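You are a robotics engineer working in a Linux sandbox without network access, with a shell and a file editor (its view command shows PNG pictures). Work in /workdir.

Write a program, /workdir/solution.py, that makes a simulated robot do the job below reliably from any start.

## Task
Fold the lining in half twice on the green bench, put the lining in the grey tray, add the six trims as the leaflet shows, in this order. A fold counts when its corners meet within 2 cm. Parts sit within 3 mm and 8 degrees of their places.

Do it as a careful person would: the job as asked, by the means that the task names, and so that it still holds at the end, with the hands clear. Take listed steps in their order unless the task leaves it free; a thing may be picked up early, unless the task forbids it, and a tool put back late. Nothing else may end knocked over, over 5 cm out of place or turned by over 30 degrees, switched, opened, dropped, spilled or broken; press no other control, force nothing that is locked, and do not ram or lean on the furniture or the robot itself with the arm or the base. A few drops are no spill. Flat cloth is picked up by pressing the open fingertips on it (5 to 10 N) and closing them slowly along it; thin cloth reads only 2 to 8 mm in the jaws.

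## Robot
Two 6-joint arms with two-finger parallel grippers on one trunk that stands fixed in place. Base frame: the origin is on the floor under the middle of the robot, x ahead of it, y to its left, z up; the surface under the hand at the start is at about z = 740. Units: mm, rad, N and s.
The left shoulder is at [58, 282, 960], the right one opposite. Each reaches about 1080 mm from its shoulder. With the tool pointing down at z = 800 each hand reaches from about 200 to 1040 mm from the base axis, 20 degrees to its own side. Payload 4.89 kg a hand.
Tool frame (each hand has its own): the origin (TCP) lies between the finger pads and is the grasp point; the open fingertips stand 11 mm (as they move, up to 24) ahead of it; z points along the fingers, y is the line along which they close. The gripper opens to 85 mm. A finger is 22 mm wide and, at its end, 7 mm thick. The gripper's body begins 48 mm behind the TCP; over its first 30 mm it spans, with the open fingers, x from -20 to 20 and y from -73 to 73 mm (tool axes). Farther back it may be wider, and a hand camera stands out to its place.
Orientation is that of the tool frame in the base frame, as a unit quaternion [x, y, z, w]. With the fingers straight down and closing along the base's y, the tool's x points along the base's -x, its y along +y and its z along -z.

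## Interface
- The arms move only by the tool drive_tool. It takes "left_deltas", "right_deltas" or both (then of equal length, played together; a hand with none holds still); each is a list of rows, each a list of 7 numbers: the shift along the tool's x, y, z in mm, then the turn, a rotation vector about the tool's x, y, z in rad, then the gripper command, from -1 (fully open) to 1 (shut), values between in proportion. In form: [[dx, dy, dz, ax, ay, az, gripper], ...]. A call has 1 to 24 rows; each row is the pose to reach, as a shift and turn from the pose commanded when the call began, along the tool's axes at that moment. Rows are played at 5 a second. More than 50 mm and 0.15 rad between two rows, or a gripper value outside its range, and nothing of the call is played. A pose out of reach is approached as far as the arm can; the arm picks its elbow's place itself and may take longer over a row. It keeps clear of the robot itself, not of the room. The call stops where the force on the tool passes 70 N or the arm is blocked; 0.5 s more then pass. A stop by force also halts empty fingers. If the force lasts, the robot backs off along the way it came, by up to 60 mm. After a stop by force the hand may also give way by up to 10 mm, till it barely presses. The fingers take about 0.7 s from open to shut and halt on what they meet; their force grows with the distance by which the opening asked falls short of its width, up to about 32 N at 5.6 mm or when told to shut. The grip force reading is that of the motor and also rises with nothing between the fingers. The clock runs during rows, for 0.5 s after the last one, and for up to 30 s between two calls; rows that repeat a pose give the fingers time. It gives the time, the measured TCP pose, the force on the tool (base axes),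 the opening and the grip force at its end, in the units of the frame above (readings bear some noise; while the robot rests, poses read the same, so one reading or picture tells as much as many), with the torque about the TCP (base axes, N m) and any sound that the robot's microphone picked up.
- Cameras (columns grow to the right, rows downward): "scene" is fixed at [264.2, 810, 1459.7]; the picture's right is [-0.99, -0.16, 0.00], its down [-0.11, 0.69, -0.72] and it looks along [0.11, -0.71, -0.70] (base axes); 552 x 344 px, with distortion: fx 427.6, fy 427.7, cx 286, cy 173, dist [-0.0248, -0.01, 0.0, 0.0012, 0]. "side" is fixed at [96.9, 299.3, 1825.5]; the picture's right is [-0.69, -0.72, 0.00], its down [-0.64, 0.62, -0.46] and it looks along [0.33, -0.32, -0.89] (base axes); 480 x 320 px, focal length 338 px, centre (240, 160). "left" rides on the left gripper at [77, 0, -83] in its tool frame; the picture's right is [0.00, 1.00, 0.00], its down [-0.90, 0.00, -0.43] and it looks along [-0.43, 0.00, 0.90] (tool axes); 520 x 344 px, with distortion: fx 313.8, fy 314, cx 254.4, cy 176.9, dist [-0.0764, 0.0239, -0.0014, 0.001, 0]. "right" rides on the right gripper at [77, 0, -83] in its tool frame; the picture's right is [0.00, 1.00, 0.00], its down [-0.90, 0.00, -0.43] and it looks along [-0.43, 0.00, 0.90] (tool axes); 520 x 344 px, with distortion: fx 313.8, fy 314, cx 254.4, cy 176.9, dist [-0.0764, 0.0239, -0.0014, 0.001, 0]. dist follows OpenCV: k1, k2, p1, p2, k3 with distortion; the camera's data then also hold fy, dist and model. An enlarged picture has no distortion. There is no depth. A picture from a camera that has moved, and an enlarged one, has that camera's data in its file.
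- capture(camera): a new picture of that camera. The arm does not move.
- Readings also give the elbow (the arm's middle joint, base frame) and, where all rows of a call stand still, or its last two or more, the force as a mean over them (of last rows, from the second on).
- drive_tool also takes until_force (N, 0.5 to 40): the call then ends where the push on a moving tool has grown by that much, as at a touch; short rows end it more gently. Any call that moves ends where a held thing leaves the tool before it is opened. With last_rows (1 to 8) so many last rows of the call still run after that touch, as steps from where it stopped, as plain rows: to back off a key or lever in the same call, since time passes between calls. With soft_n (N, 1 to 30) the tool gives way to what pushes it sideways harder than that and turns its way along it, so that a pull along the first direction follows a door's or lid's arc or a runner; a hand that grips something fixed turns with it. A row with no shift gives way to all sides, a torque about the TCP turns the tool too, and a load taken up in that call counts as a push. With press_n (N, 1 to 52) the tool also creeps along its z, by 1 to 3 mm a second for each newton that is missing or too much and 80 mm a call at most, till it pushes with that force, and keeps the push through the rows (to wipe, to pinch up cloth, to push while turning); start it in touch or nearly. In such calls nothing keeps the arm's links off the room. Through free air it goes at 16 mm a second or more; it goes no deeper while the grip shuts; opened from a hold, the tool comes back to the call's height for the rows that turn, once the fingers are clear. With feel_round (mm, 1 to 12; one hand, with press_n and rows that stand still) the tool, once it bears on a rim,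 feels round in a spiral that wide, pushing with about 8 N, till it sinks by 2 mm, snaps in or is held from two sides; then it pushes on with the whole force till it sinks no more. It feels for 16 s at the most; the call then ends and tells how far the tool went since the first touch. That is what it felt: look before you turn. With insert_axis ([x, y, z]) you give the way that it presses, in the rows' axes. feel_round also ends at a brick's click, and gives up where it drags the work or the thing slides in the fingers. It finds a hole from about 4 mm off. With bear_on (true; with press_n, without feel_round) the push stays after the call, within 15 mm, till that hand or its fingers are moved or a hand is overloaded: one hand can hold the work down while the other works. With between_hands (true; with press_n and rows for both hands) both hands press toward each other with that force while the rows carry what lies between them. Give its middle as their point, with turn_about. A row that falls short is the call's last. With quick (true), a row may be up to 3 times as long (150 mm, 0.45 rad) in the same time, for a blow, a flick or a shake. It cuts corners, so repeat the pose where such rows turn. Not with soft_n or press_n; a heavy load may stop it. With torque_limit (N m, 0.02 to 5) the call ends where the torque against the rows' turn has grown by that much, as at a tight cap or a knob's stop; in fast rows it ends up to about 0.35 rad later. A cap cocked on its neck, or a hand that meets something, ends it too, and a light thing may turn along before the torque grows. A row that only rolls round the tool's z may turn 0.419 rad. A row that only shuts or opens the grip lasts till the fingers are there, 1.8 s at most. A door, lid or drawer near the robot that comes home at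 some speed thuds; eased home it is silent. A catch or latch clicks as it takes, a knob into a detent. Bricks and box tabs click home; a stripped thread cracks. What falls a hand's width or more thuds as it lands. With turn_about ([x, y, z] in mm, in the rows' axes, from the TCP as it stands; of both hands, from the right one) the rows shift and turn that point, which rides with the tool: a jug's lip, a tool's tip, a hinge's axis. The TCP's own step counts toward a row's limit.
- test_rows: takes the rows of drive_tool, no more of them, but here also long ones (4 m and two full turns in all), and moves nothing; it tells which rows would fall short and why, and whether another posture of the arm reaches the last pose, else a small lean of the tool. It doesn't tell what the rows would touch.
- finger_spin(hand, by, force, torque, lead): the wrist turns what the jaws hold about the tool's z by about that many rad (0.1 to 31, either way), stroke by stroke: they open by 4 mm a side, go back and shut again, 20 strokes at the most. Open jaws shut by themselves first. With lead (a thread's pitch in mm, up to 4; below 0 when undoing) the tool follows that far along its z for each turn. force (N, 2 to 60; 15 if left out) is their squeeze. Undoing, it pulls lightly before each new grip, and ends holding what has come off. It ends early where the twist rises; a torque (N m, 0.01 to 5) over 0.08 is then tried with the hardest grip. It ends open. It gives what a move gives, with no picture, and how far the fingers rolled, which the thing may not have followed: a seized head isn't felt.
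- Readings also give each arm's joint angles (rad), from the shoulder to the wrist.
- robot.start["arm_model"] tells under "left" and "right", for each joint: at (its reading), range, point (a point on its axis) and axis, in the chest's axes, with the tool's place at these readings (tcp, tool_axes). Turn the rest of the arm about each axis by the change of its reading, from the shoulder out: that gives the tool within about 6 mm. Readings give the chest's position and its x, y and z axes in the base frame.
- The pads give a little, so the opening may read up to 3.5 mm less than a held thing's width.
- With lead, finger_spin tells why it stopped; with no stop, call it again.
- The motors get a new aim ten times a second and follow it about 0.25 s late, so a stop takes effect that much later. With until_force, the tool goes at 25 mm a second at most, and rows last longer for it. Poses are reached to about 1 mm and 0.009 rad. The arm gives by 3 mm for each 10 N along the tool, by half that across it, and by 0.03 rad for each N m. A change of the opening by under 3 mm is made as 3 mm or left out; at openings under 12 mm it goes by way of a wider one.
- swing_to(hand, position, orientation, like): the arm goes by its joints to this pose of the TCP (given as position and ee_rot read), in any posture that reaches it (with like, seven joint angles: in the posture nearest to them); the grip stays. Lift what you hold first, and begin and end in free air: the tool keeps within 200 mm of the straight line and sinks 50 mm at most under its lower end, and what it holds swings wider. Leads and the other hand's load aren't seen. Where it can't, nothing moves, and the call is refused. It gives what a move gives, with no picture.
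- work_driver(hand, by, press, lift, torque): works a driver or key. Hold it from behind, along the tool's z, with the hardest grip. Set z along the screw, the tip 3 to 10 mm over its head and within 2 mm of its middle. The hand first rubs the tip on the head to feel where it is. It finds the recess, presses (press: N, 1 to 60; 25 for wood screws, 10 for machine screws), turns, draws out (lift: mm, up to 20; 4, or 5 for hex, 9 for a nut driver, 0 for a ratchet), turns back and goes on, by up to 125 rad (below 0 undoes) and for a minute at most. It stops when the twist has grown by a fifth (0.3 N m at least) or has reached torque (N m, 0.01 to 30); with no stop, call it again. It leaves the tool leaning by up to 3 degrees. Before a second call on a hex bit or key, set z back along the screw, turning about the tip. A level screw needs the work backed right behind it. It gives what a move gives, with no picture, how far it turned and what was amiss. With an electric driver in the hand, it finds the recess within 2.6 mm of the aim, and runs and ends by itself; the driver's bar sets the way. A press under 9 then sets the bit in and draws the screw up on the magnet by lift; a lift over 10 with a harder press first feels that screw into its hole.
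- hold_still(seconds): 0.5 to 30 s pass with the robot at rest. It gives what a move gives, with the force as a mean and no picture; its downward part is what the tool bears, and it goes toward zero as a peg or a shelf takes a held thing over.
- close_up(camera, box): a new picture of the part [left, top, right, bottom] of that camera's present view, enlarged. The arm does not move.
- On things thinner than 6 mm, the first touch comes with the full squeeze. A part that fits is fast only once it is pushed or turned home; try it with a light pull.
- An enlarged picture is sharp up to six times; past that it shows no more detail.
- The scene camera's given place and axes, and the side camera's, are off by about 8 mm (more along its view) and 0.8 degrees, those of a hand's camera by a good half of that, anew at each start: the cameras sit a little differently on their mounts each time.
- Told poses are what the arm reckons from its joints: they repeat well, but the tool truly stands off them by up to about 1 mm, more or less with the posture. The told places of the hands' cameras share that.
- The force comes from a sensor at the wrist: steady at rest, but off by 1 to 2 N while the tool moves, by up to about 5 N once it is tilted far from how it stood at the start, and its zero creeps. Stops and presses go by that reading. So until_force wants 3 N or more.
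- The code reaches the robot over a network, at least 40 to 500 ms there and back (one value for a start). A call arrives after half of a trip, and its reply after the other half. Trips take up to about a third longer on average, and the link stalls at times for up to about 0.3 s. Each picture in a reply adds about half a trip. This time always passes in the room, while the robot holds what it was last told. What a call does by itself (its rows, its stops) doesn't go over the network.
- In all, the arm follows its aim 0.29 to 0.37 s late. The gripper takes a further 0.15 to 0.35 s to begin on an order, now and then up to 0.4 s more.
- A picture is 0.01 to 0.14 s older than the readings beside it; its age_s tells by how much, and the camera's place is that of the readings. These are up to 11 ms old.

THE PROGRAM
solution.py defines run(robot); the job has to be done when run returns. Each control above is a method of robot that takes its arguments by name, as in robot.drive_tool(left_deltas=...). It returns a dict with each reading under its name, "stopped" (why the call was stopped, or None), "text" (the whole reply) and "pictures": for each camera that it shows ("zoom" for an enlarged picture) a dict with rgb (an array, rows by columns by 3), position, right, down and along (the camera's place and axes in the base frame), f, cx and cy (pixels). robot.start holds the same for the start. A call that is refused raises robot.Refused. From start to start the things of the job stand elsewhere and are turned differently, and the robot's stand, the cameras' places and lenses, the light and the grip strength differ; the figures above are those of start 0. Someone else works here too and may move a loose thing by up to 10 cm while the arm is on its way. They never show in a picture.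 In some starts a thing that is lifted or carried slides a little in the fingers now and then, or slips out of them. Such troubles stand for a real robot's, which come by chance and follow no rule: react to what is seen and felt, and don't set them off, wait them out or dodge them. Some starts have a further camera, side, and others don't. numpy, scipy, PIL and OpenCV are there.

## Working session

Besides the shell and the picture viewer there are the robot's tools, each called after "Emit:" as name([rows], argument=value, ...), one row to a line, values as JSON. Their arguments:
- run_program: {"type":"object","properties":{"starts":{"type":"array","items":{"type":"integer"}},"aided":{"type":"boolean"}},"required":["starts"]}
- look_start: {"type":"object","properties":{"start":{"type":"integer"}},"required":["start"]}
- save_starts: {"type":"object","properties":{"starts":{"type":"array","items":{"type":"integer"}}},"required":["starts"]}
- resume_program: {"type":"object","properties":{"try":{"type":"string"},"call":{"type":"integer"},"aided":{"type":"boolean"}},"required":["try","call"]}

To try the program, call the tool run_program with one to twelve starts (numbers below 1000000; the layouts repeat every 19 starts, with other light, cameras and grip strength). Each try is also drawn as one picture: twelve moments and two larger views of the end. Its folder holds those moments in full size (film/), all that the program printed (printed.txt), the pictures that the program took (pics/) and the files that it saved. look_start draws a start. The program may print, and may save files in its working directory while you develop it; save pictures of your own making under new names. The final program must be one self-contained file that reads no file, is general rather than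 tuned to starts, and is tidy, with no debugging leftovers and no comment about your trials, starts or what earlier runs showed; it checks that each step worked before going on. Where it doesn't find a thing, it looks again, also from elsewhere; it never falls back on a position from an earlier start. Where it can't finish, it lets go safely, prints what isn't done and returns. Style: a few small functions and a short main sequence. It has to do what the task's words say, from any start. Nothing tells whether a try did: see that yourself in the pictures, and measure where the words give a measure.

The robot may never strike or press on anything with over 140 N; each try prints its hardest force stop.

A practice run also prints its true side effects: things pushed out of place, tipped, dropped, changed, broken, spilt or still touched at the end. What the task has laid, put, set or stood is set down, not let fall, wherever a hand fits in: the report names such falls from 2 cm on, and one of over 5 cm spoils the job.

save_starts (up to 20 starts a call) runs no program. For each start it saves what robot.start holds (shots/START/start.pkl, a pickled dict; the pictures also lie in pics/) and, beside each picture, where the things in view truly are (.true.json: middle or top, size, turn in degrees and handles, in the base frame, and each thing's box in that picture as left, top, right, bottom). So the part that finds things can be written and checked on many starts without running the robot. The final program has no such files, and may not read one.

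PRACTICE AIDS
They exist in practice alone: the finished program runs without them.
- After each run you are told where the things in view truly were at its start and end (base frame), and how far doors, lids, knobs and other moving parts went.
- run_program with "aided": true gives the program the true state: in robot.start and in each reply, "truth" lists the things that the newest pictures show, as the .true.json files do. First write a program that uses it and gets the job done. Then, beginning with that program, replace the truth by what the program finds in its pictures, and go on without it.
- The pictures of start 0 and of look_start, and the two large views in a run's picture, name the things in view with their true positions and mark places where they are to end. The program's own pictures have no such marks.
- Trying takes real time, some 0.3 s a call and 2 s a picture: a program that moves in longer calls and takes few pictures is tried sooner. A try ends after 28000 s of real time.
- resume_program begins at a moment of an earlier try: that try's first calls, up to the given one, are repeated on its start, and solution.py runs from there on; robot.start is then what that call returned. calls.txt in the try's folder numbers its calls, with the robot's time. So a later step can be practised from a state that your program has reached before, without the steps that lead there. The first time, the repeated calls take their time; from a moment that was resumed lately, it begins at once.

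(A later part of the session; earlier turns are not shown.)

View /workdir/tmp/a.png

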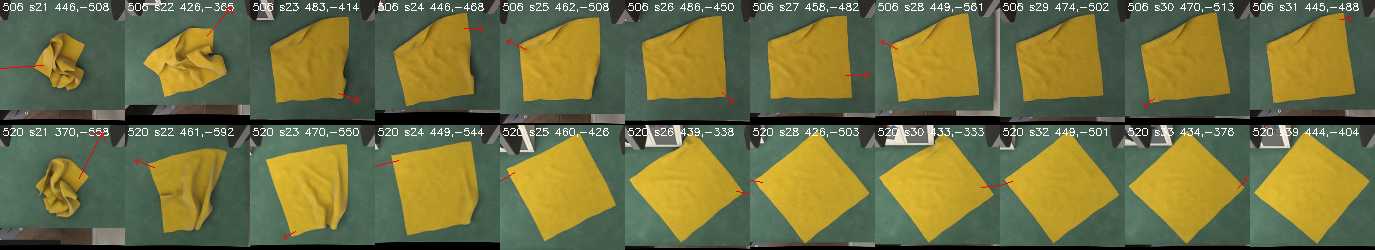

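```bash
cd /workdir; cat dev/p1_core.py
```

```text
"""Spreads the lining, folds it twice, lays it in the tray and adds the six trims.

Lengths are in mm, in the base frame. Everything is found with the two hand cameras.
"""
import re
from contextlib import suppress

import cv2
import numpy as np
from scipy import ndimage
from scipy.optimize import least_squares
from scipy.signal import find_peaks
from scipy.spatial.transform import Rotation

HANDS = ('left', 'right')
SHOULDER = {'left': np.array([60., 420.]), 'right': np.array([60., -420.])}
REACH = 880.            # from a shoulder's axis, with the tool pointing down
BENCH = 740.
TRAVEL = 1080.          # tool height that clears everything on the bench
OPEN = 85.
FINGERS = 24.           # the shut fingertips stand this far ahead of the TCP
X, Y, Z = np.eye(3)
CAMERA_AT = np.array([77., 0., -83.])
CAMERA_AXIS = np.array([-0.4305, 0., 0.9026])
CAMERA_TILT = 25.5


class Failed(Exception):
    """A step could not be done."""


# ---------------------------------------------------------------- geometry

def unit(v):
    return np.asarray(v, float) / np.linalg.norm(v)


def at(xy, z):
    return np.array([xy[0], xy[1], z], float)


def heading(v):
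    return np.degrees(np.arctan2(v[1], v[0]))


def bearing(degrees):
    return np.array([np.cos(np.radians(degrees)), np.sin(np.radians(degrees))])


def leftward(v):
    return np.array([-v[1], v[0]])


def half_turn(degrees, around=0.):
    """The angle, give or take half turns, that lies nearest to `around`."""
    return (degrees - around + 90) % 180 - 90 + around


def tool(yaw=0., lean=0.):
    """Tool axes: fingers down, leaning away from the camera's side by `lean`, turned by `yaw`."""
    return Rotation.from_euler('yz', [180 - lean, yaw], degrees=True).as_matrix()


def turn(axis, degrees):
    return Rotation.from_rotvec(unit(axis) * np.radians(degrees)).as_matrix()


def blend(axes, other, share):
    return axes @ Rotation.from_rotvec(Rotation.from_matrix(axes.T @ other).as_rotvec() * share).as_matrix()


def reach_of_fingers(opening):
    return FINGERS - 13 * (opening / OPEN) ** 3


def by_tips(tips, axes):
    """The pose that puts the shut fingertips at `tips`."""
    return tips - axes[:, 2] * FINGERS, axes


def wrist(hand, place, axes):
    """Where the wrist and the forearm's end stand for a pose of the tool, and the heading of the arm."""
    side = 1 if hand == 'right' else -1
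    centre = place - 242 * axes[:, 2]
    out = centre[:2] - SHOULDER[hand]
    course = heading(out) - side * np.degrees(np.arcsin(min(134 / np.linalg.norm(out), 1)))
    inward = side * at(leftward(bearing(course)), 0)
    return centre, centre + 100 * side * unit(np.cross(inward, axes[:, 2])) - 127 * inward, course


def twist(hand, place, axes):
    """How far the wrist is rolled for that pose; it stops just short of half a turn either way."""
    return (heading(axes[:, 1]) - 90 - wrist(hand, place, axes)[2] + 180) % 360 - 180


def off_body(hand, tips, axes):
    """The pose at `tips`, leaning outward as far as it takes to keep the wrist off the robot."""
    for lean in range(45):
        place, leaning = by_tips(tips, turn(Y, lean) @ axes)
        if np.linalg.norm(wrist(hand, place, leaning)[0][:2] - SHOULDER[hand]) > np.interp(place[2], [850, 1090], [290, 180]):
            break
    return place, leaning


def meeting(places, rays):
    """The point nearest to all the rays, and by how much they miss it."""
    across = np.eye(3) - np.asarray(rays)[:, :, None] * np.asarray(rays)[:, None]
    point = np.linalg.solve(across.sum(0), np.einsum('nij,nj->i', across, places))
    return point, np.linalg.norm(np.einsum('nij,nj->ni', across, point - places), axis=1).max()


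# ---------------------------------------------------------------- cameras

class View:
    """A picture with its camera; `fix` corrects the camera's place on its mount."""

    def __init__(self, picture, fix=np.zeros(6)):
        told = np.array([picture['right'], picture['down'], picture['along']]).T
        self.picture, self.rgb = picture, picture['rgb']
        self.place = picture['position'] + told @ fix[:3]
        self.axes = told @ Rotation.from_rotvec(fix[3:]).as_matrix()
        self.lens = np.array([[picture['f'], 0, picture['cx']],
                              [0, picture.get('fy', picture['f']), picture['cy']], [0, 0, 1]])
        self.dist = np.array(picture.get('dist', np.zeros(5)), float)
        self.shades = {}

    def shade(self, blur):
        if blur not in self.shades:
            self.shades[blur] = np.log(cv2.GaussianBlur(self.rgb.astype(np.float32), (0, 0), blur) + 10)
        return self.shades[blur]

    def shows(self, pixels):
        """Whether those pixels lie in the picture and beside the open fingers."""
        aside, down = np.moveaxis((pixels - self.lens[:2, 2]) / np.diag(self.lens)[:2], -1, 0)
        return np.all((pixels > 0) & (pixels < self.rgb.shape[1::-1]), -1) & ((down < 0.17) | (np.abs(aside) < 0.33))

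    def rays(self, pixels):
        flat = cv2.undistortPoints(np.reshape(pixels, (-1, 1, 2)).astype(float), self.lens, self.dist)[:, 0]
        rays = np.c_[flat, np.ones(len(flat))] @ self.axes.T
        return rays / np.linalg.norm(rays, axis=1, keepdims=True)

    def points(self, pixels, z):
        rays = self.rays(pixels)
        return self.place + rays * (z - self.place[2]) / rays[:, 2:]

    def pixels(self, points):
        seen = (np.asarray(points, float) - self.place) @ self.axes
        depth = np.maximum(seen[..., 2], 1.)
        x, y = seen[..., 0] / depth, seen[..., 1] / depth
        k1, k2, p1, p2, k3 = self.dist
        r2 = np.minimum(x * x + y * y, 2.)
        gain = 1 + r2 * (k1 + r2 * (k2 + r2 * k3))
        bent = np.stack([x * gain + 2 * p1 * x * y + p2 * (r2 + 2 * x * x),
                         y * gain + 2 * p2 * x * y + p1 * (r2 + 2 * y * y)], -1)
        return bent * np.diag(self.lens)[:2] + self.lens[:2, 2]

    def plan(self, origin, size, z, cell=1.):
        """The picture laid on the level z: rows run along x and columns along y from `origin`."""
        x, y = np.meshgrid(*(o + np.arange(0, s, cell) for o, s in zip(origin, size)), indexing='ij')
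        uv = self.pixels(np.stack([x, y, np.full_like(x, z)], -1)).astype(np.float32)
        return cv2.remap(self.rgb, uv[..., 0], uv[..., 1], cv2.INTER_CUBIC)


def feature_tracks(pictures):
    """Rows of (track, picture, column, row) for the features that three pictures or more share."""
    beside_fingers = np.full(pictures[0]['rgb'].shape[:2], 255, np.uint8)
    beside_fingers[215:, :165] = beside_fingers[215:, 345:] = 0
    sift = cv2.SIFT_create(contrastThreshold=0.02, enable_precise_upscale=True)
    found = [sift.detectAndCompute(cv2.cvtColor(p['rgb'], cv2.COLOR_RGB2GRAY), beside_fingers) for p in pictures]
    tracks = {}
    for i, (spots, marks) in enumerate(found):
        for j, (other_spots, other_marks) in enumerate(found):
            if i != j and min(len(spots), len(other_spots)) > 2:
                for best, second in cv2.BFMatcher().knnMatch(marks, other_marks, 2):
                    if best.distance < 0.75 * second.distance:
                        track = tracks.setdefault((i, best.queryIdx), [(i, *spots[best.queryIdx].pt)])
                        track.append((j, *other_spots[best.trainIdx].pt))
    return np.array([(n, *sight) for n, track in enumerate(tracks.values()) if len(track) > 2 for sight in track])


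def mount_error(pictures):
    """The shift and turn of a hand camera that make the rays to shared features meet."""
    scale = np.array([5, 5, 5, .01, .01, .01])

    def misses(x, sights):
        track = sights[:, 0].astype(int)
        rays, places = np.zeros((2, len(sights), 3))
        for j in np.unique(sights[:, 1]).astype(int):
            view, mine = View(pictures[j], x * scale), sights[:, 1] == j
            rays[mine], places[mine] = view.rays(sights[mine, 2:]), view.place
        across = np.eye(3) - rays[:, :, None] * rays[:, None]
        a, b = np.zeros((track.max() + 1, 3, 3)) + 1e-9 * np.eye(3), np.zeros((track.max() + 1, 3, 1))
        np.add.at(a, track, across)
        np.add.at(b, track, across @ places[:, :, None])
        towards = np.linalg.solve(a, b)[track, :, 0] - places
        return pictures[0]['f'] * np.cross(rays, towards / np.linalg.norm(towards, axis=1, keepdims=True))

    sights, x = feature_tracks(pictures), np.zeros(6)
    for gate in (12, 3, 1.2):
        if len(sights) < 100:
            return None
        kept = sights[~np.isin(sights[:, 0], sights[np.linalg.norm(misses(x, sights), axis=1) > gate, 0])]
        if len(kept) < 100:
            return None
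        x = least_squares(lambda v: np.r_[misses(v, kept).ravel(), v], x, loss='soft_l1', f_scale=gate / 4).x
    return x * scale


# ---------------------------------------------------------------- motion

class Rig:
    """The robot, moved by poses in the base frame."""

    def __init__(self, robot):
        self.robot, self.state = robot, robot.start
        self.opening = {hand: OPEN for hand in HANDS}
        self.fix = {hand: np.zeros(6) for hand in HANDS}

    def place(self, hand):
        return np.array(self.state[hand + '_position'], float)

    def axes(self, hand):
        return Rotation.from_quat(self.state[hand + '_ee_rot']).as_matrix()

    def tips(self, hand):
        return self.place(hand) + self.axes(hand)[:, 2] * FINGERS

    def gap(self, hand):
        return self.state[hand + '_finger_gap']

    def force(self, hand):
        return np.array(self.state[hand + '_wrist_force'], float)

    def drive(self, rows, **options):
        """Plays rows of (shift, turn, opening) for each hand; tells the row that ended the call early, if any."""
        deltas = {hand + '_deltas': [[*map(float, row[:6]), float(np.clip(1 - 2 * row[6] / OPEN, -1, 1))] for row in r]
                  for hand, r in rows.items()}
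        self.state = self.robot.drive_tool(**deltas, **options)
        stop = self.state['stopped'] or ''
        short = np.array(re.findall(r'row (\d+):.*?short by ([\d.]+) mm and ([\d.]+) rad', self.state['text']), float)
        ends = [int(row) for row in re.findall(r'in row (\d+)', stop)] + [int(row) for row, _, _ in short]
        last = min(ends) - 1 if ends else None
        self.opening.update({hand: r[-1 if last is None else min(last, len(r) - 1)][6] for hand, r in rows.items()})
        if any(mm > 8 or rad > 0.08 for _, mm, rad in short):
            raise Failed('an arm could not get where it had to')
        if stop and not (self.touched() or 'left the tool' in stop or 'feel_round' in options):
            raise Failed('a hand met something')
        return last

    def touched(self):
        return 'as much as was asked' in (self.state['stopped'] or '')

    def press(self, rows, force):
        """Plays rows without turns while the tools press, going on where the cloth shifts in the fingers."""
        rows = {hand: np.array(r, float) for hand, r in rows.items()}
        while len(next(iter(rows.values()))):
            last = self.drive(rows, press_n=force)
            if last is None:
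                break
            rows = {hand: r[last + 1:] - np.r_[r[min(last, len(r) - 1), :6], 0] for hand, r in rows.items()}

    def plot(self, paths, step):
        """Poses at most `step` apart through each hand's goals, starting where it stands."""
        poses = {hand: [(self.place(hand), self.axes(hand))] for hand in paths}
        for goals in zip(*paths.values()):
            legs = {hand: (*poses[hand][-1], place, poses[hand][-1][1] if axes is None else axes)
                    for hand, (place, axes) in zip(paths, goals)}
            count = 1 + int(max(max(np.linalg.norm(end - start) / step, Rotation.from_matrix(old.T @ new).magnitude() / 0.14)
                                for start, old, end, new in legs.values()))
            for hand, (start, old, end, new) in legs.items():
                poses[hand] += [(start + (end - start) * k, blend(old, new, k)) for k in np.arange(1, count + 1) / count]
        return poses

    def move(self, paths, step=48., tries=25, **options):
        """Moves each hand through its list of (place, axes), in time with the other; tells if a touch ended it."""
        poses = self.plot(paths, step)
        count = len(next(iter(poses.values()))) - 1
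        for first in range(0, count, 24):
            rows = {}
            for hand, track in poses.items():
                origin, frame = track[first]
                rows[hand] = [[*frame.T @ (place - origin), *Rotation.from_matrix(frame.T @ axes).as_rotvec(),
                               self.opening[hand]] for place, axes in track[first + 1:first + 25]]
            last = self.drive(rows, **options)
            if self.touched():
                return True
            if last is not None and not tries:
                raise Failed('an arm could not get where it had to')
            if last is not None:
                rest = min(first + last + 2, count + (not self.state['stopped']))
                return self.move({hand: track[rest:] for hand, track in poses.items()}, step, tries - 1, **options)
        return False

    def route(self, hand, place, axes):
        """The poses of a way to that pose on which the wrist does not roll against its stop."""
        old, new = twist(hand, self.place(hand), self.axes(hand)), twist(hand, place, axes)
        middle = (self.place(hand) + place) / 2
        return [(middle, tool(wrist(hand, middle, tool())[2] + (old + new) / 2))] * int(abs(new - old) > 140) + [(place, axes)]

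    def reaches(self, hand, path):
        origin, frame = self.place(hand), self.axes(hand)
        rows = [[*frame.T @ (place - origin), *Rotation.from_matrix(frame.T @ axes).as_rotvec(), 0.] for place, axes in path]
        return 'hand would fall short' not in self.robot.test_rows(**{hand + '_deltas': np.array(rows).tolist()})['text']

    def go(self, hand, place, axes=None, **options):
        return self.move({hand: [(place, axes)]}, **options)

    def shift(self, hands, by, **options):
        return self.move({hand: [(self.place(hand) + by, None)] for hand in hands}, **options)

    def rise(self, hands, z):
        """Up to that height; an outstretched arm is drawn in on the way."""
        paths = {}
        for hand in hands:
            out = wrist(hand, self.place(hand), self.axes(hand))[0][:2] - SHOULDER[hand]
            if self.place(hand)[2] < z - 3:
                paths[hand] = [(at(self.place(hand)[:2] - unit(out) * max(np.linalg.norm(out) - 830, 0), z), None)]
        if paths:
            self.move(paths)

    def grip(self, hands, *openings):
        while openings:
            last = self.drive({hand: [[0] * 6 + [opening] for opening in openings] for hand in hands})
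            openings = () if last is None else openings[last + 1:]

    def wait(self, seconds=0.5):
        self.state = self.robot.hold_still(seconds=seconds)

    def look(self, hand, box=None):
        if box is None:
            return View(self.robot.capture(camera=hand)['pictures'][hand], self.fix[hand])
        return View(self.robot.close_up(camera=hand, box=box)['pictures']['zoom'], self.fix[hand])

    def look_at(self, hand, target, distance, yaw=0., slant=0., roll=0., box=None):
        """A picture of `target` from that far, slanting outward by `slant` or as far as the reach needs, and sideways by `roll`."""
        for slant in np.arange(slant, slant + 41, 4):
            axes = turn(at(bearing(yaw), 0), roll) @ tool(yaw, slant - CAMERA_TILT)
            place = target - axes @ (CAMERA_AXIS * distance + CAMERA_AT)
            if np.linalg.norm(wrist(hand, place, axes)[1] - at(SHOULDER[hand], 960)) < 795:
                break
        self.opening[hand] = OPEN
        self.move({hand: self.route(hand, place, axes)})
        self.wait()
        return self.look(hand, box)
```

```bash
cd /workdir; cat dev/p2_clothsee.py dev/p3_survey.py
```

```text
# ---------------------------------------------------------------- seeing the lining

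SIDE = 315.             # of the square lining
MAP_ORIGIN, MAP_SIZE = np.array([100., -950.]), np.array([800., 1400.])


def hsv(rgb, blur=1.):
    return np.moveaxis(cv2.cvtColor(cv2.GaussianBlur(rgb, (0, 0), blur), cv2.COLOR_RGB2HSV).astype(float), -1, 0)


def largest(mask):
    labels, count = ndimage.label(mask)
    return labels == 1 + np.argmax(np.bincount(labels.ravel())[1:]) if count else mask


def is_lining(rgb):
    """The patch that holds the most deep yellow, with its paler sheen."""
    hue, saturation, value = hsv(rgb)
    yellow = ndimage.binary_opening((hue > 16.5) & (hue < 36) & (saturation > 85) & (value > 35), iterations=2)
    labels, _ = ndimage.label(yellow)
    deep = np.bincount(labels[yellow & (saturation > 155) & (hue > 18.5)], minlength=1)
    return (labels == np.argmax(deep)) & (deep.max() > 200)


def warmth(rgb):
    return (rgb[..., 0] - rgb[..., 2]) / (rgb[..., 0] + rgb[..., 2] + 5)


def is_bench(rgb):
    hue, saturation, value = hsv(rgb)
    green = (hue > 45) & (hue < 95) & (saturation > 45) & (value > 15)
    if not green.any():
        return green
    return (np.abs(hue - np.median(hue[green])) < 10) & (saturation > 0.65 * np.median(saturation[green])) & (value > 15)


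class Lining:
    """The lining's outline and corners, from a picture taken above it."""

    def __init__(self, view, z=BENCH + 2):
        self.view, self.plan = view, view.plan(MAP_ORIGIN, MAP_SIZE, z)
        core = is_lining(self.plan)
        self.area, self.whole = 0., False
        if core.sum() < 4000:
            return
        soft = cv2.GaussianBlur(self.plan.astype(np.float32), (0, 0), 1.)
        near = ndimage.distance_transform_edt(~core)
        rim = 0.4 * np.median(soft[core], 0) + 0.6 * np.median(soft[(near > 5) & (near < 12)], 0)
        self.mask = ndimage.binary_fill_holes(largest((warmth(soft) > warmth(rim)) & (near < 15) | ndimage.binary_erosion(core, iterations=5)))
        outline = max(cv2.findContours(self.mask.astype(np.uint8), cv2.RETR_EXTERNAL, cv2.CHAIN_APPROX_NONE)[0], key=len)
        outline = ndimage.gaussian_filter1d(outline[:, 0, ::-1] + MAP_ORIGIN, 1.5, axis=0, mode='wrap')
        run = np.r_[0, np.cumsum(np.linalg.norm(np.diff(outline, axis=0), axis=1))]
        self.outline = np.stack([np.interp(np.arange(run[-1]), run, c) for c in outline.T], -1)
        self.area = float(self.mask.sum())
        self.centre = np.array(ndimage.center_of_mass(self.mask)) + MAP_ORIGIN
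        self.shade = np.log(soft[..., :2].sum(-1) + 1)
        self.whole = np.mean(self.plan[(near > 4) & (near < 8)].max(1) == 0) < 0.002
        middle, _, angle = cv2.minAreaRect(self.outline.astype(np.float32))
        self.middle, self.ahead = np.array(middle), bearing((angle + 45) % 90 - 45)
        self.across = leftward(self.ahead)
        self.size = np.ptp(self.outline @ np.c_[self.ahead, self.across], axis=0)
        self.fill = self.area / self.size.prod()

    def edge(self, start, way):
        """Where the outline is crossed on going from `start` along `way`."""
        along, aside = (self.outline - start) @ way, (self.outline - start) @ leftward(way)
        crossing = np.argsort(np.abs(aside) + 1e3 * (along < 0))[:16]
        return start + way * np.median(along[crossing])

    def twill(self, way):
        """The strength of the weave's ribs that lie across `way`."""
        ribs = np.clip(self.shade - ndimage.gaussian_filter(self.shade, 4), -0.03, 0.03) * ndimage.binary_erosion(self.mask, iterations=8)
        power = ndimage.gaussian_filter(np.abs(np.fft.fft2(ribs)) ** 2, (1.5, 2.5))
        waves = np.stack(np.meshgrid(*map(np.fft.fftfreq, ribs.shape), indexing='ij'), -1)
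        return power[(np.abs(waves @ way - 0.11) < 0.025) & (np.abs(waves @ leftward(way)) < 0.02)].max()

    def corners(self):
        """The outline's tips, the likeliest true corner first."""
        ahead, behind = (np.roll(self.outline, k, 0) - self.outline for k in (-16, 16))
        angle = np.degrees(np.arctan2(ahead[:, 0] * behind[:, 1] - ahead[:, 1] * behind[:, 0],
                                      np.sum(ahead * behind, 1))) % 360
        tips = np.flatnonzero((angle == ndimage.minimum_filter1d(angle, 31, mode='wrap')) & (angle < 140))
        return sorted((Corner(self, i) for i in tips), key=lambda corner: corner.doubt)


class Corner:
    """A tip of the outline: its place, its two edges, and how unlike a flat corner it is."""

    def __init__(self, lining, index):
        outline, self.index = lining.outline, index
        arms = [outline[(index + way * np.arange(5, 45)) % len(outline)] for way in (1, -1)]
        self.edges = [unit(arm[15:25].mean(0) - arm[:10].mean(0)) for arm in arms]
        self.place = outline[index]
        self.angle = np.degrees(np.arccos(np.clip(self.edges[0] @ self.edges[1], -1, 1)))
        normals = [np.array([-edge[1], edge[0]]) for edge in self.edges]
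        self.bend = max(np.abs((arm - arm[:25].mean(0)) @ n).max() for arm, n in zip(arms, normals))
        self.blunt = max(abs((self.place - arm[:25].mean(0)) @ n) for arm, n in zip(arms, normals))
        u, v = np.meshgrid(np.arange(6, 40, 2.), np.arange(6, 40, 2.))
        inside = self.place + u.reshape(-1, 1) * self.edges[0] + v.reshape(-1, 1) * self.edges[1]
        self.uneven = np.std(ndimage.map_coordinates(lining.shade, (inside - MAP_ORIGIN).T, order=1, mode='nearest'))
        self.doubt = np.linalg.norm([(self.angle - 88) / 15, self.bend / 5, self.blunt / 3, self.uneven / 0.04])


def hanging_tips(view, guess):
    """The rays to the lowest tips of the lining that hangs near `guess`."""
    hue, saturation, _ = hsv(view.rgb, 0.6)
    patch = ndimage.binary_propagation(is_lining(view.rgb), np.ones((3, 3)), (hue > 15) & (hue < 42) & (saturation > 85))
    lowest = (patch * np.arange(len(patch))[:, None]).max(0)
    columns, found = find_peaks(lowest, prominence=4, height=1)
    tips = np.c_[columns, found['peak_heights']]
    per_mm = view.lens[0, 0] / np.linalg.norm(guess - view.place)
    tips = tips[np.linalg.norm(tips - view.pixels(guess), axis=1) < 75 * per_mm]
    if not len(tips):
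        raise Failed('the corners of the lining were not seen')
    return view.rays(tips[tips[:, 1] > tips[:, 1].max() - 25 * per_mm])


# ---------------------------------------------------------------- the survey

PARK = {'left': np.array([450., 380., TRAVEL]), 'right': np.array([450., -420., TRAVEL])}
SURVEY = [([480, -60, BENCH], 540, 0, 0), ([630, -40, 800], 450, 0, 10), ([600, 40, 800], 420, 60, 30),
          ([630, -40, 800], 380, 0, 45), ([600, -100, 800], 420, -60, 30), ([520, 80, 780], 430, 0, 25)]


def park(rig, *hands):
    """Straight up, then out of the way."""
    rig.rise(hands, TRAVEL - 100)
    for hand in hands:
        rig.move({hand: rig.route(hand, PARK[hand], tool())})


class Bench:
    """Where the bench is bare (or under the lining): a site for folding, and a spot with room to turn the lining."""

    def __init__(self, views):
        plans = [view.plan(MAP_ORIGIN, MAP_SIZE, BENCH, 4.) for view in views]
        covered = [ndimage.binary_fill_holes(ndimage.binary_dilation(is_lining(plan), iterations=2)) for plan in plans]
        bare = np.any([ndimage.binary_opening(is_bench(plan)) for plan in plans] + covered, 0)
        bare = largest(ndimage.binary_closing(bare, iterations=2))
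        self.clearance = 4 * (ndimage.distance_transform_edt(bare) - ndimage.distance_transform_edt(~bare))
        self.wall = MAP_ORIGIN[1] + 4 * np.median(np.argmax(bare[80:130], 1))
        for depth in range(360, 300, -8):
            fits = np.argwhere(ndimage.minimum_filter(bare, (depth // 4, 109), mode='constant')) * 4 + MAP_ORIGIN
            fits = fits[(fits[:, 1] > -480) & (fits[:, 1] < 0)]
            if len(fits):
                break
        else:
            raise Failed('there is no room on the bench to spread the lining')
        self.site = fits[fits[:, 1] > fits[:, 1].max() - 10].mean(0)
        roomy = np.argwhere(self.clearance >= min(self.clearance.max(), 228)) * 4 + MAP_ORIGIN
        self.spot = roomy[np.argmin(np.linalg.norm(roomy - self.site, axis=1))]

    def room(self, xy):
        return ndimage.map_coordinates(self.clearance, (np.reshape(xy, (-1, 2)) - MAP_ORIGIN).T / 4, order=1)

    def reached(self, xy, margin):
        """Whether the right hand can touch the bench there, clear of the robot, the wall and all that stands about."""
        out, (centre, forearm, _) = xy - SHOULDER['right'], wrist('right', *off_body('right', at(xy, BENCH), tool()))
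        return 185 < np.linalg.norm(out) < REACH and abs(leftward(unit(out)) @ xy) > 215 and \
            self.room(xy)[0] > 10 and self.room(centre[:2])[0] > margin and forearm[1] > self.wall + 85


def survey(rig):
    """Finds how each hand's camera really sits, from its pictures of the leaflet and the tray."""
    park(rig, *HANDS)
    views = []
    for hand in HANDS:
        pictures = []
        for shift in (0, -80, 80):
            pictures += [rig.look_at(hand, np.add(target, [0, shift, 0]), *how).picture for target, *how in SURVEY]
            fix = mount_error(pictures)
            if fix is not None:
                break
        else:
            raise Failed(f'the {hand} camera could not be calibrated')
        rig.fix[hand] = fix
        views += [View(picture, fix) for picture in pictures]
        if hand == 'right':
            views += [rig.look_at(hand, at([x, -500], BENCH), 540) for x in (620, 470)]
        else:
            park(rig, hand)
    return Bench(views)


def find_lining(rig, guess):
    """Looks from above until the whole lining is in the middle of the picture."""
    rig.rise(HANDS, TRAVEL - 100)
    if rig.place('left')[1] < 250:
        park(rig, 'left')
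    elsewhere = [np.array(xy, float) for xy in ([450, -450], [450, -100], [600, -550], [450, 100])]
    for _ in range(8):
        spot = np.clip(guess + [70, 0], [440, -560], [700, 60])
        lining = Lining(rig.look_at('right', at(spot, BENCH), 520))
        if lining.area and lining.whole and np.linalg.norm(lining.centre - guess) < 70:
            return lining
        if not lining.area and not elsewhere:
            break
        guess = lining.centre if lining.area else elsewhere.pop(0)
    raise Failed('the lining was not found')
```

```bash
cd /workdir; cat dev/p4_spread.py
```

```text
# ---------------------------------------------------------------- spreading the lining

SIGN = {'left': 1, 'right': -1}
INSET = 13.             # the lining is pinched this far from its edge


def slide(rig, start, end):
    """The right hand draws the cloth from `start` to `end` under its fingertips; briskly, as a long touch chatters."""
    axes = max((off_body('right', at(xy, BENCH), tool())[1] for xy in (start, (start + end) / 2, end)), key=lambda a: a[2, 2])
    rig.opening['right'] = 0
    rig.move({'right': [by_tips(at(start, BENCH + height), axes) for height in (160, 40)]})
    rig.go('right', *by_tips(at(start, BENCH + 4 + 8 * abs(axes[2, 0])), axes), step=10)
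    shares = [0] * 3 + [*np.linspace(0, 1, 2 + int(np.linalg.norm(end - start) / V['pace']))]
    shifts = [at((end - start) * share, 0) for share in shares] + [at(end - start, 40)]
    rig.press({'right': [[*shift @ axes, 0, 0, 0, 0] for shift in shifts]}, 7)
    rig.shift(['right'], 40 * Z)


def lengths(bench, start, way, longest):
    """The ends of the pulls from `start` along `way` for which there is room."""
    for length in np.arange(30, longest + 1, 10) if bench.reached(start, 30) else ():
        end = start + length * way
        if not bench.reached(end, 60) or bench.room(end + 40 * way)[0] < 5 or np.linalg.norm(end - SHOULDER['right']) < 220:
            break
        yield end


def opening_pull(bench, lining, pulled):
    """The start and end of the pull at a tip most likely to open the lining; tips near `pulled` have just had one."""
    options = []
    for corner in lining.corners():
        wanted = np.clip(260 - np.linalg.norm(corner.place - lining.centre), 50, 150) * (1.4 if lining.area < 55000 else 1)
        start = corner.place + (18 + wanted / 12) * unit(sum(corner.edges))
        fresh = 0.1 if min((np.linalg.norm(start - last) for last in pulled), default=99) < 45 else 1
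        for swerve in range(-60, 61, 10):
            way = bearing(heading(unit(-sum(corner.edges)) + unit(corner.place - lining.centre)) + swerve)
            roomy = 1 + np.clip((bench.spot - lining.centre) @ way / 300, -0.5, 0.5)
            worth = fresh * roomy * np.cos(np.radians(swerve)) / (1 + corner.doubt / 3)
            options += [(-worth * np.linalg.norm(end - start), *start, *end) for end in lengths(bench, start, way, wanted)]
    if not options:
        raise Failed('no corner of the lining is within reach')
    return np.reshape(min(options)[1:], (2, 2))


def awkwardness(bench, middle, ahead, easy=300):
    """By how much the ends of the lining's middle line lie beyond the hands' reach, or nearer to a shoulder than `easy`."""
    misses = [3 * (abs(heading(ahead)) - 50)]
    for hand in HANDS:
        xy = middle + SIGN[hand] * leftward(ahead) * (SIDE / 2 - INSET)
        out = xy - SHOULDER[hand]
        misses += [300 - np.linalg.norm(out), (easy - np.linalg.norm(out)) / 8, np.linalg.norm(out) - 850,
                   255 - abs(leftward(unit(out)) @ xy), 70 - bench.room(xy)[0],
                   bench.wall + 85 - wrist(hand, at(xy, BENCH), tool())[1][1]]
    return np.maximum(misses, 0).sum()


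def tows(bench, lining):
    """The (start, end, new middle, turn) of pulls near the open lining's edge; it follows like a trailer."""
    square = np.c_[lining.ahead, lining.across]
    for own in [np.roll([way * 0.86, share], k) for way in (1, -1) for share in np.linspace(-0.86, 0.86, 9) for k in (0, 1)]:
        start = lining.middle + square @ (own * lining.size / 2)
        radius = np.linalg.norm(start - lining.middle)
        if np.linalg.norm(lining.outline - start, axis=1).min() < 14 or not lining.mask[tuple((start - MAP_ORIGIN).astype(int))]:
            continue
        for skew in range(-48, 49, 6):
            way = heading(start - lining.middle) - skew
            for end in lengths(bench, start, bearing(way), 180) if ((lining.outline - start) @ bearing(way)).max() < 45 else ():
                fading = np.exp(-np.linalg.norm(end - start) * radius / (radius ** 2 + 122 ** 2))
                rest = 2 * np.degrees(np.arctan(np.tan(np.radians(skew / 2)) * fading))
                yield start, end, end - radius * bearing(way + rest), rest - skew


def towing_pull(bench, lining, ahead, flat):
    """The pull that best brings the lining within reach for a fold along `ahead`; unless it is flat, also away from its tuck."""
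    options = []
    for start, end, middle, turned in tows(bench, lining):
        rim = [middle + bearing(heading(lining.ahead) + turned + 45 * k) * SIDE / 2 * (1.41 if k % 2 else 1) for k in range(8)]
        cost = np.mean([awkwardness(bench, middle + off, bearing(half_turn(heading(ahead) + turned + more)), 460)
                        for off, more in (([12, 0], 4), ([-12, -12], -4))])
        cost += 2 * np.maximum(12 - bench.room(rim), 0).sum() + np.linalg.norm(end - start) / 20 + abs(turned) / 10
        options.append((cost if flat else cost / 2 - (end - start) @ unit(lining.centre - lining.middle), *start, *end))
    return np.reshape(min(options)[1:], (2, 2)) if options else opening_pull(bench, lining, [])


def folding_way(lining):
    """The direction of the first fold. The twill makes the halves hang askew; folded this way, the inner layer falls short and nests."""
    way = max((lining.ahead, lining.across), key=lambda way: lining.twill(bearing(heading(way) + 45)))
    return bearing(half_turn(heading(way)))


def middle_line(lining, ahead):
    """The ends of the middle line across `ahead`, each measured from a flat corner; None if the lining is too rumpled."""
    square = np.c_[ahead, leftward(ahead)]
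    outline = (lining.outline - lining.middle) @ square
    half, ends = np.ptp(outline, axis=0) / 2, {}
    sharp = [(corner.place - lining.middle) @ square for corner in lining.corners() if corner.doubt < 2.5]
    for hand in HANDS:
        marks = np.array([along for along, aside in sharp if SIGN[hand] * aside > half[1] - 14 and abs(along) > half[0] - 10])
        edge = outline[(np.abs(outline[:, 0]) < 50) & (SIGN[hand] * outline[:, 1] > 0), 1]
        if np.abs(2 * half - SIDE - 2).max() > 8 or not len(marks) or np.abs(edge).min() < half[1] - 12:
            return None
        along = np.average(marks - np.sign(marks) * (SIDE / 2 - 1.5), weights=np.exp((np.abs(marks) - SIDE / 2) / 6))
        ends[hand] = lining.edge(lining.middle + along * ahead, SIGN[hand] * leftward(ahead))
    return ends


def spread_out(rig, bench):
    """Pulls the lining flat and within reach, and tells the ends of its middle line. A tucked corner falls open in the fold."""
    lining, pulled, idle, towed = find_lining(rig, bench.spot), [], 0, 0
    for _ in range(20):
        ahead = folding_way(lining)
        ends = middle_line(lining, ahead)
        if ends and awkwardness(bench, lining.middle, ahead) <= 4 * towed:
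            return ends
        area, guess, towed = lining.area, lining.centre, towed + bool(ends)
        try:
            tow = ends or (idle % 2 and lining.area > 0.6 * SIDE ** 2)
            start, end = towing_pull(bench, lining, ahead, bool(ends)) if tow else opening_pull(bench, lining, pulled[-2:])
            slide(rig, start, end)
            pulled, guess = pulled + [end], guess + (end - start) / 2
        except Failed:
            put_down(rig)
        lining = find_lining(rig, guess)
        idle = 0 if lining.area > area + 2500 else idle + 1
    raise Failed('the lining could not be spread flat')


# ---------------------------------------------------------------- taking cloth

def pinch(rig, poses, opening, drift=0.):
    """Presses the open fingertips on the cloth and closes them slowly along it; a pose is (place, axes).

    With a drift of 1 or -1, one finger stays where it is and the other one goes all the way.
    """
    openings = [opening] * 6 + [*np.linspace(opening, 0, int(opening / 4) + 2)[1:], 0, 0, 0]
    for force in (7, 10, 10):
        rig.opening.update(dict.fromkeys(poses, opening))
        for heights, step in (((200, 30) if force == 7 else (30,), 48), ((3,), 8)):
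            rig.move({hand: [by_tips(at(xy, BENCH + h), axes) for h in heights] for hand, (xy, axes) in poses.items()}, step=step)
        rig.press({hand: [[0, drift * (opening - now) / 2, 0, 0, 0, 0, now] for now in openings] for hand in poses}, force)
        rig.grip(poses, 0, 0)
        note('pressed')
        poses = {hand: pose for hand, pose in poses.items() if rig.gap(hand) < 0.8}
        if not poses:
            return
        rig.shift(poses, 25 * Z)
    raise Failed('the lining could not be pinched up')


def holding(rig, hands):
    if min(rig.gap(hand) for hand in hands) < 0.8:
        raise Failed('the lining is not in the fingers')


def put_down(rig):
    """Lowers whatever cloth the hands still hold, lets go of it and draws the hands back."""
    shut = [hand for hand in HANDS if rig.opening[hand] < 15]
    held = [hand for hand in shut if rig.gap(hand) > 0.8]
    drop = min((rig.tips(hand)[2] - BENCH - 15 for hand in held), default=0)
    with suppress(Failed):
        if drop > 80:
            rig.shift(held, -Z * (drop - 80), step=30)
        if drop > 3:
            rig.shift(held, -Z * min(drop, 80), until_force=5)
    with suppress(Failed):
        if shut:
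            rig.grip(shut, 10, 20, 30, 30, 30)
    close = np.linalg.norm(rig.place('left') - rig.place('right')) < 260
    for hand, other in (HANDS, HANDS[::-1]):
        with suppress(Failed):
            if rig.place(hand)[2] < TRAVEL - 120:
                apart = unit((rig.place(hand) - rig.place(other)) * [1, 1, 0]) * 50 * close
                back = rig.place(hand) - 45 * rig.axes(hand)[:, 2]
                rig.move({hand: [(back, None), (back + apart + 50 * Z, None)]}, step=15)
```

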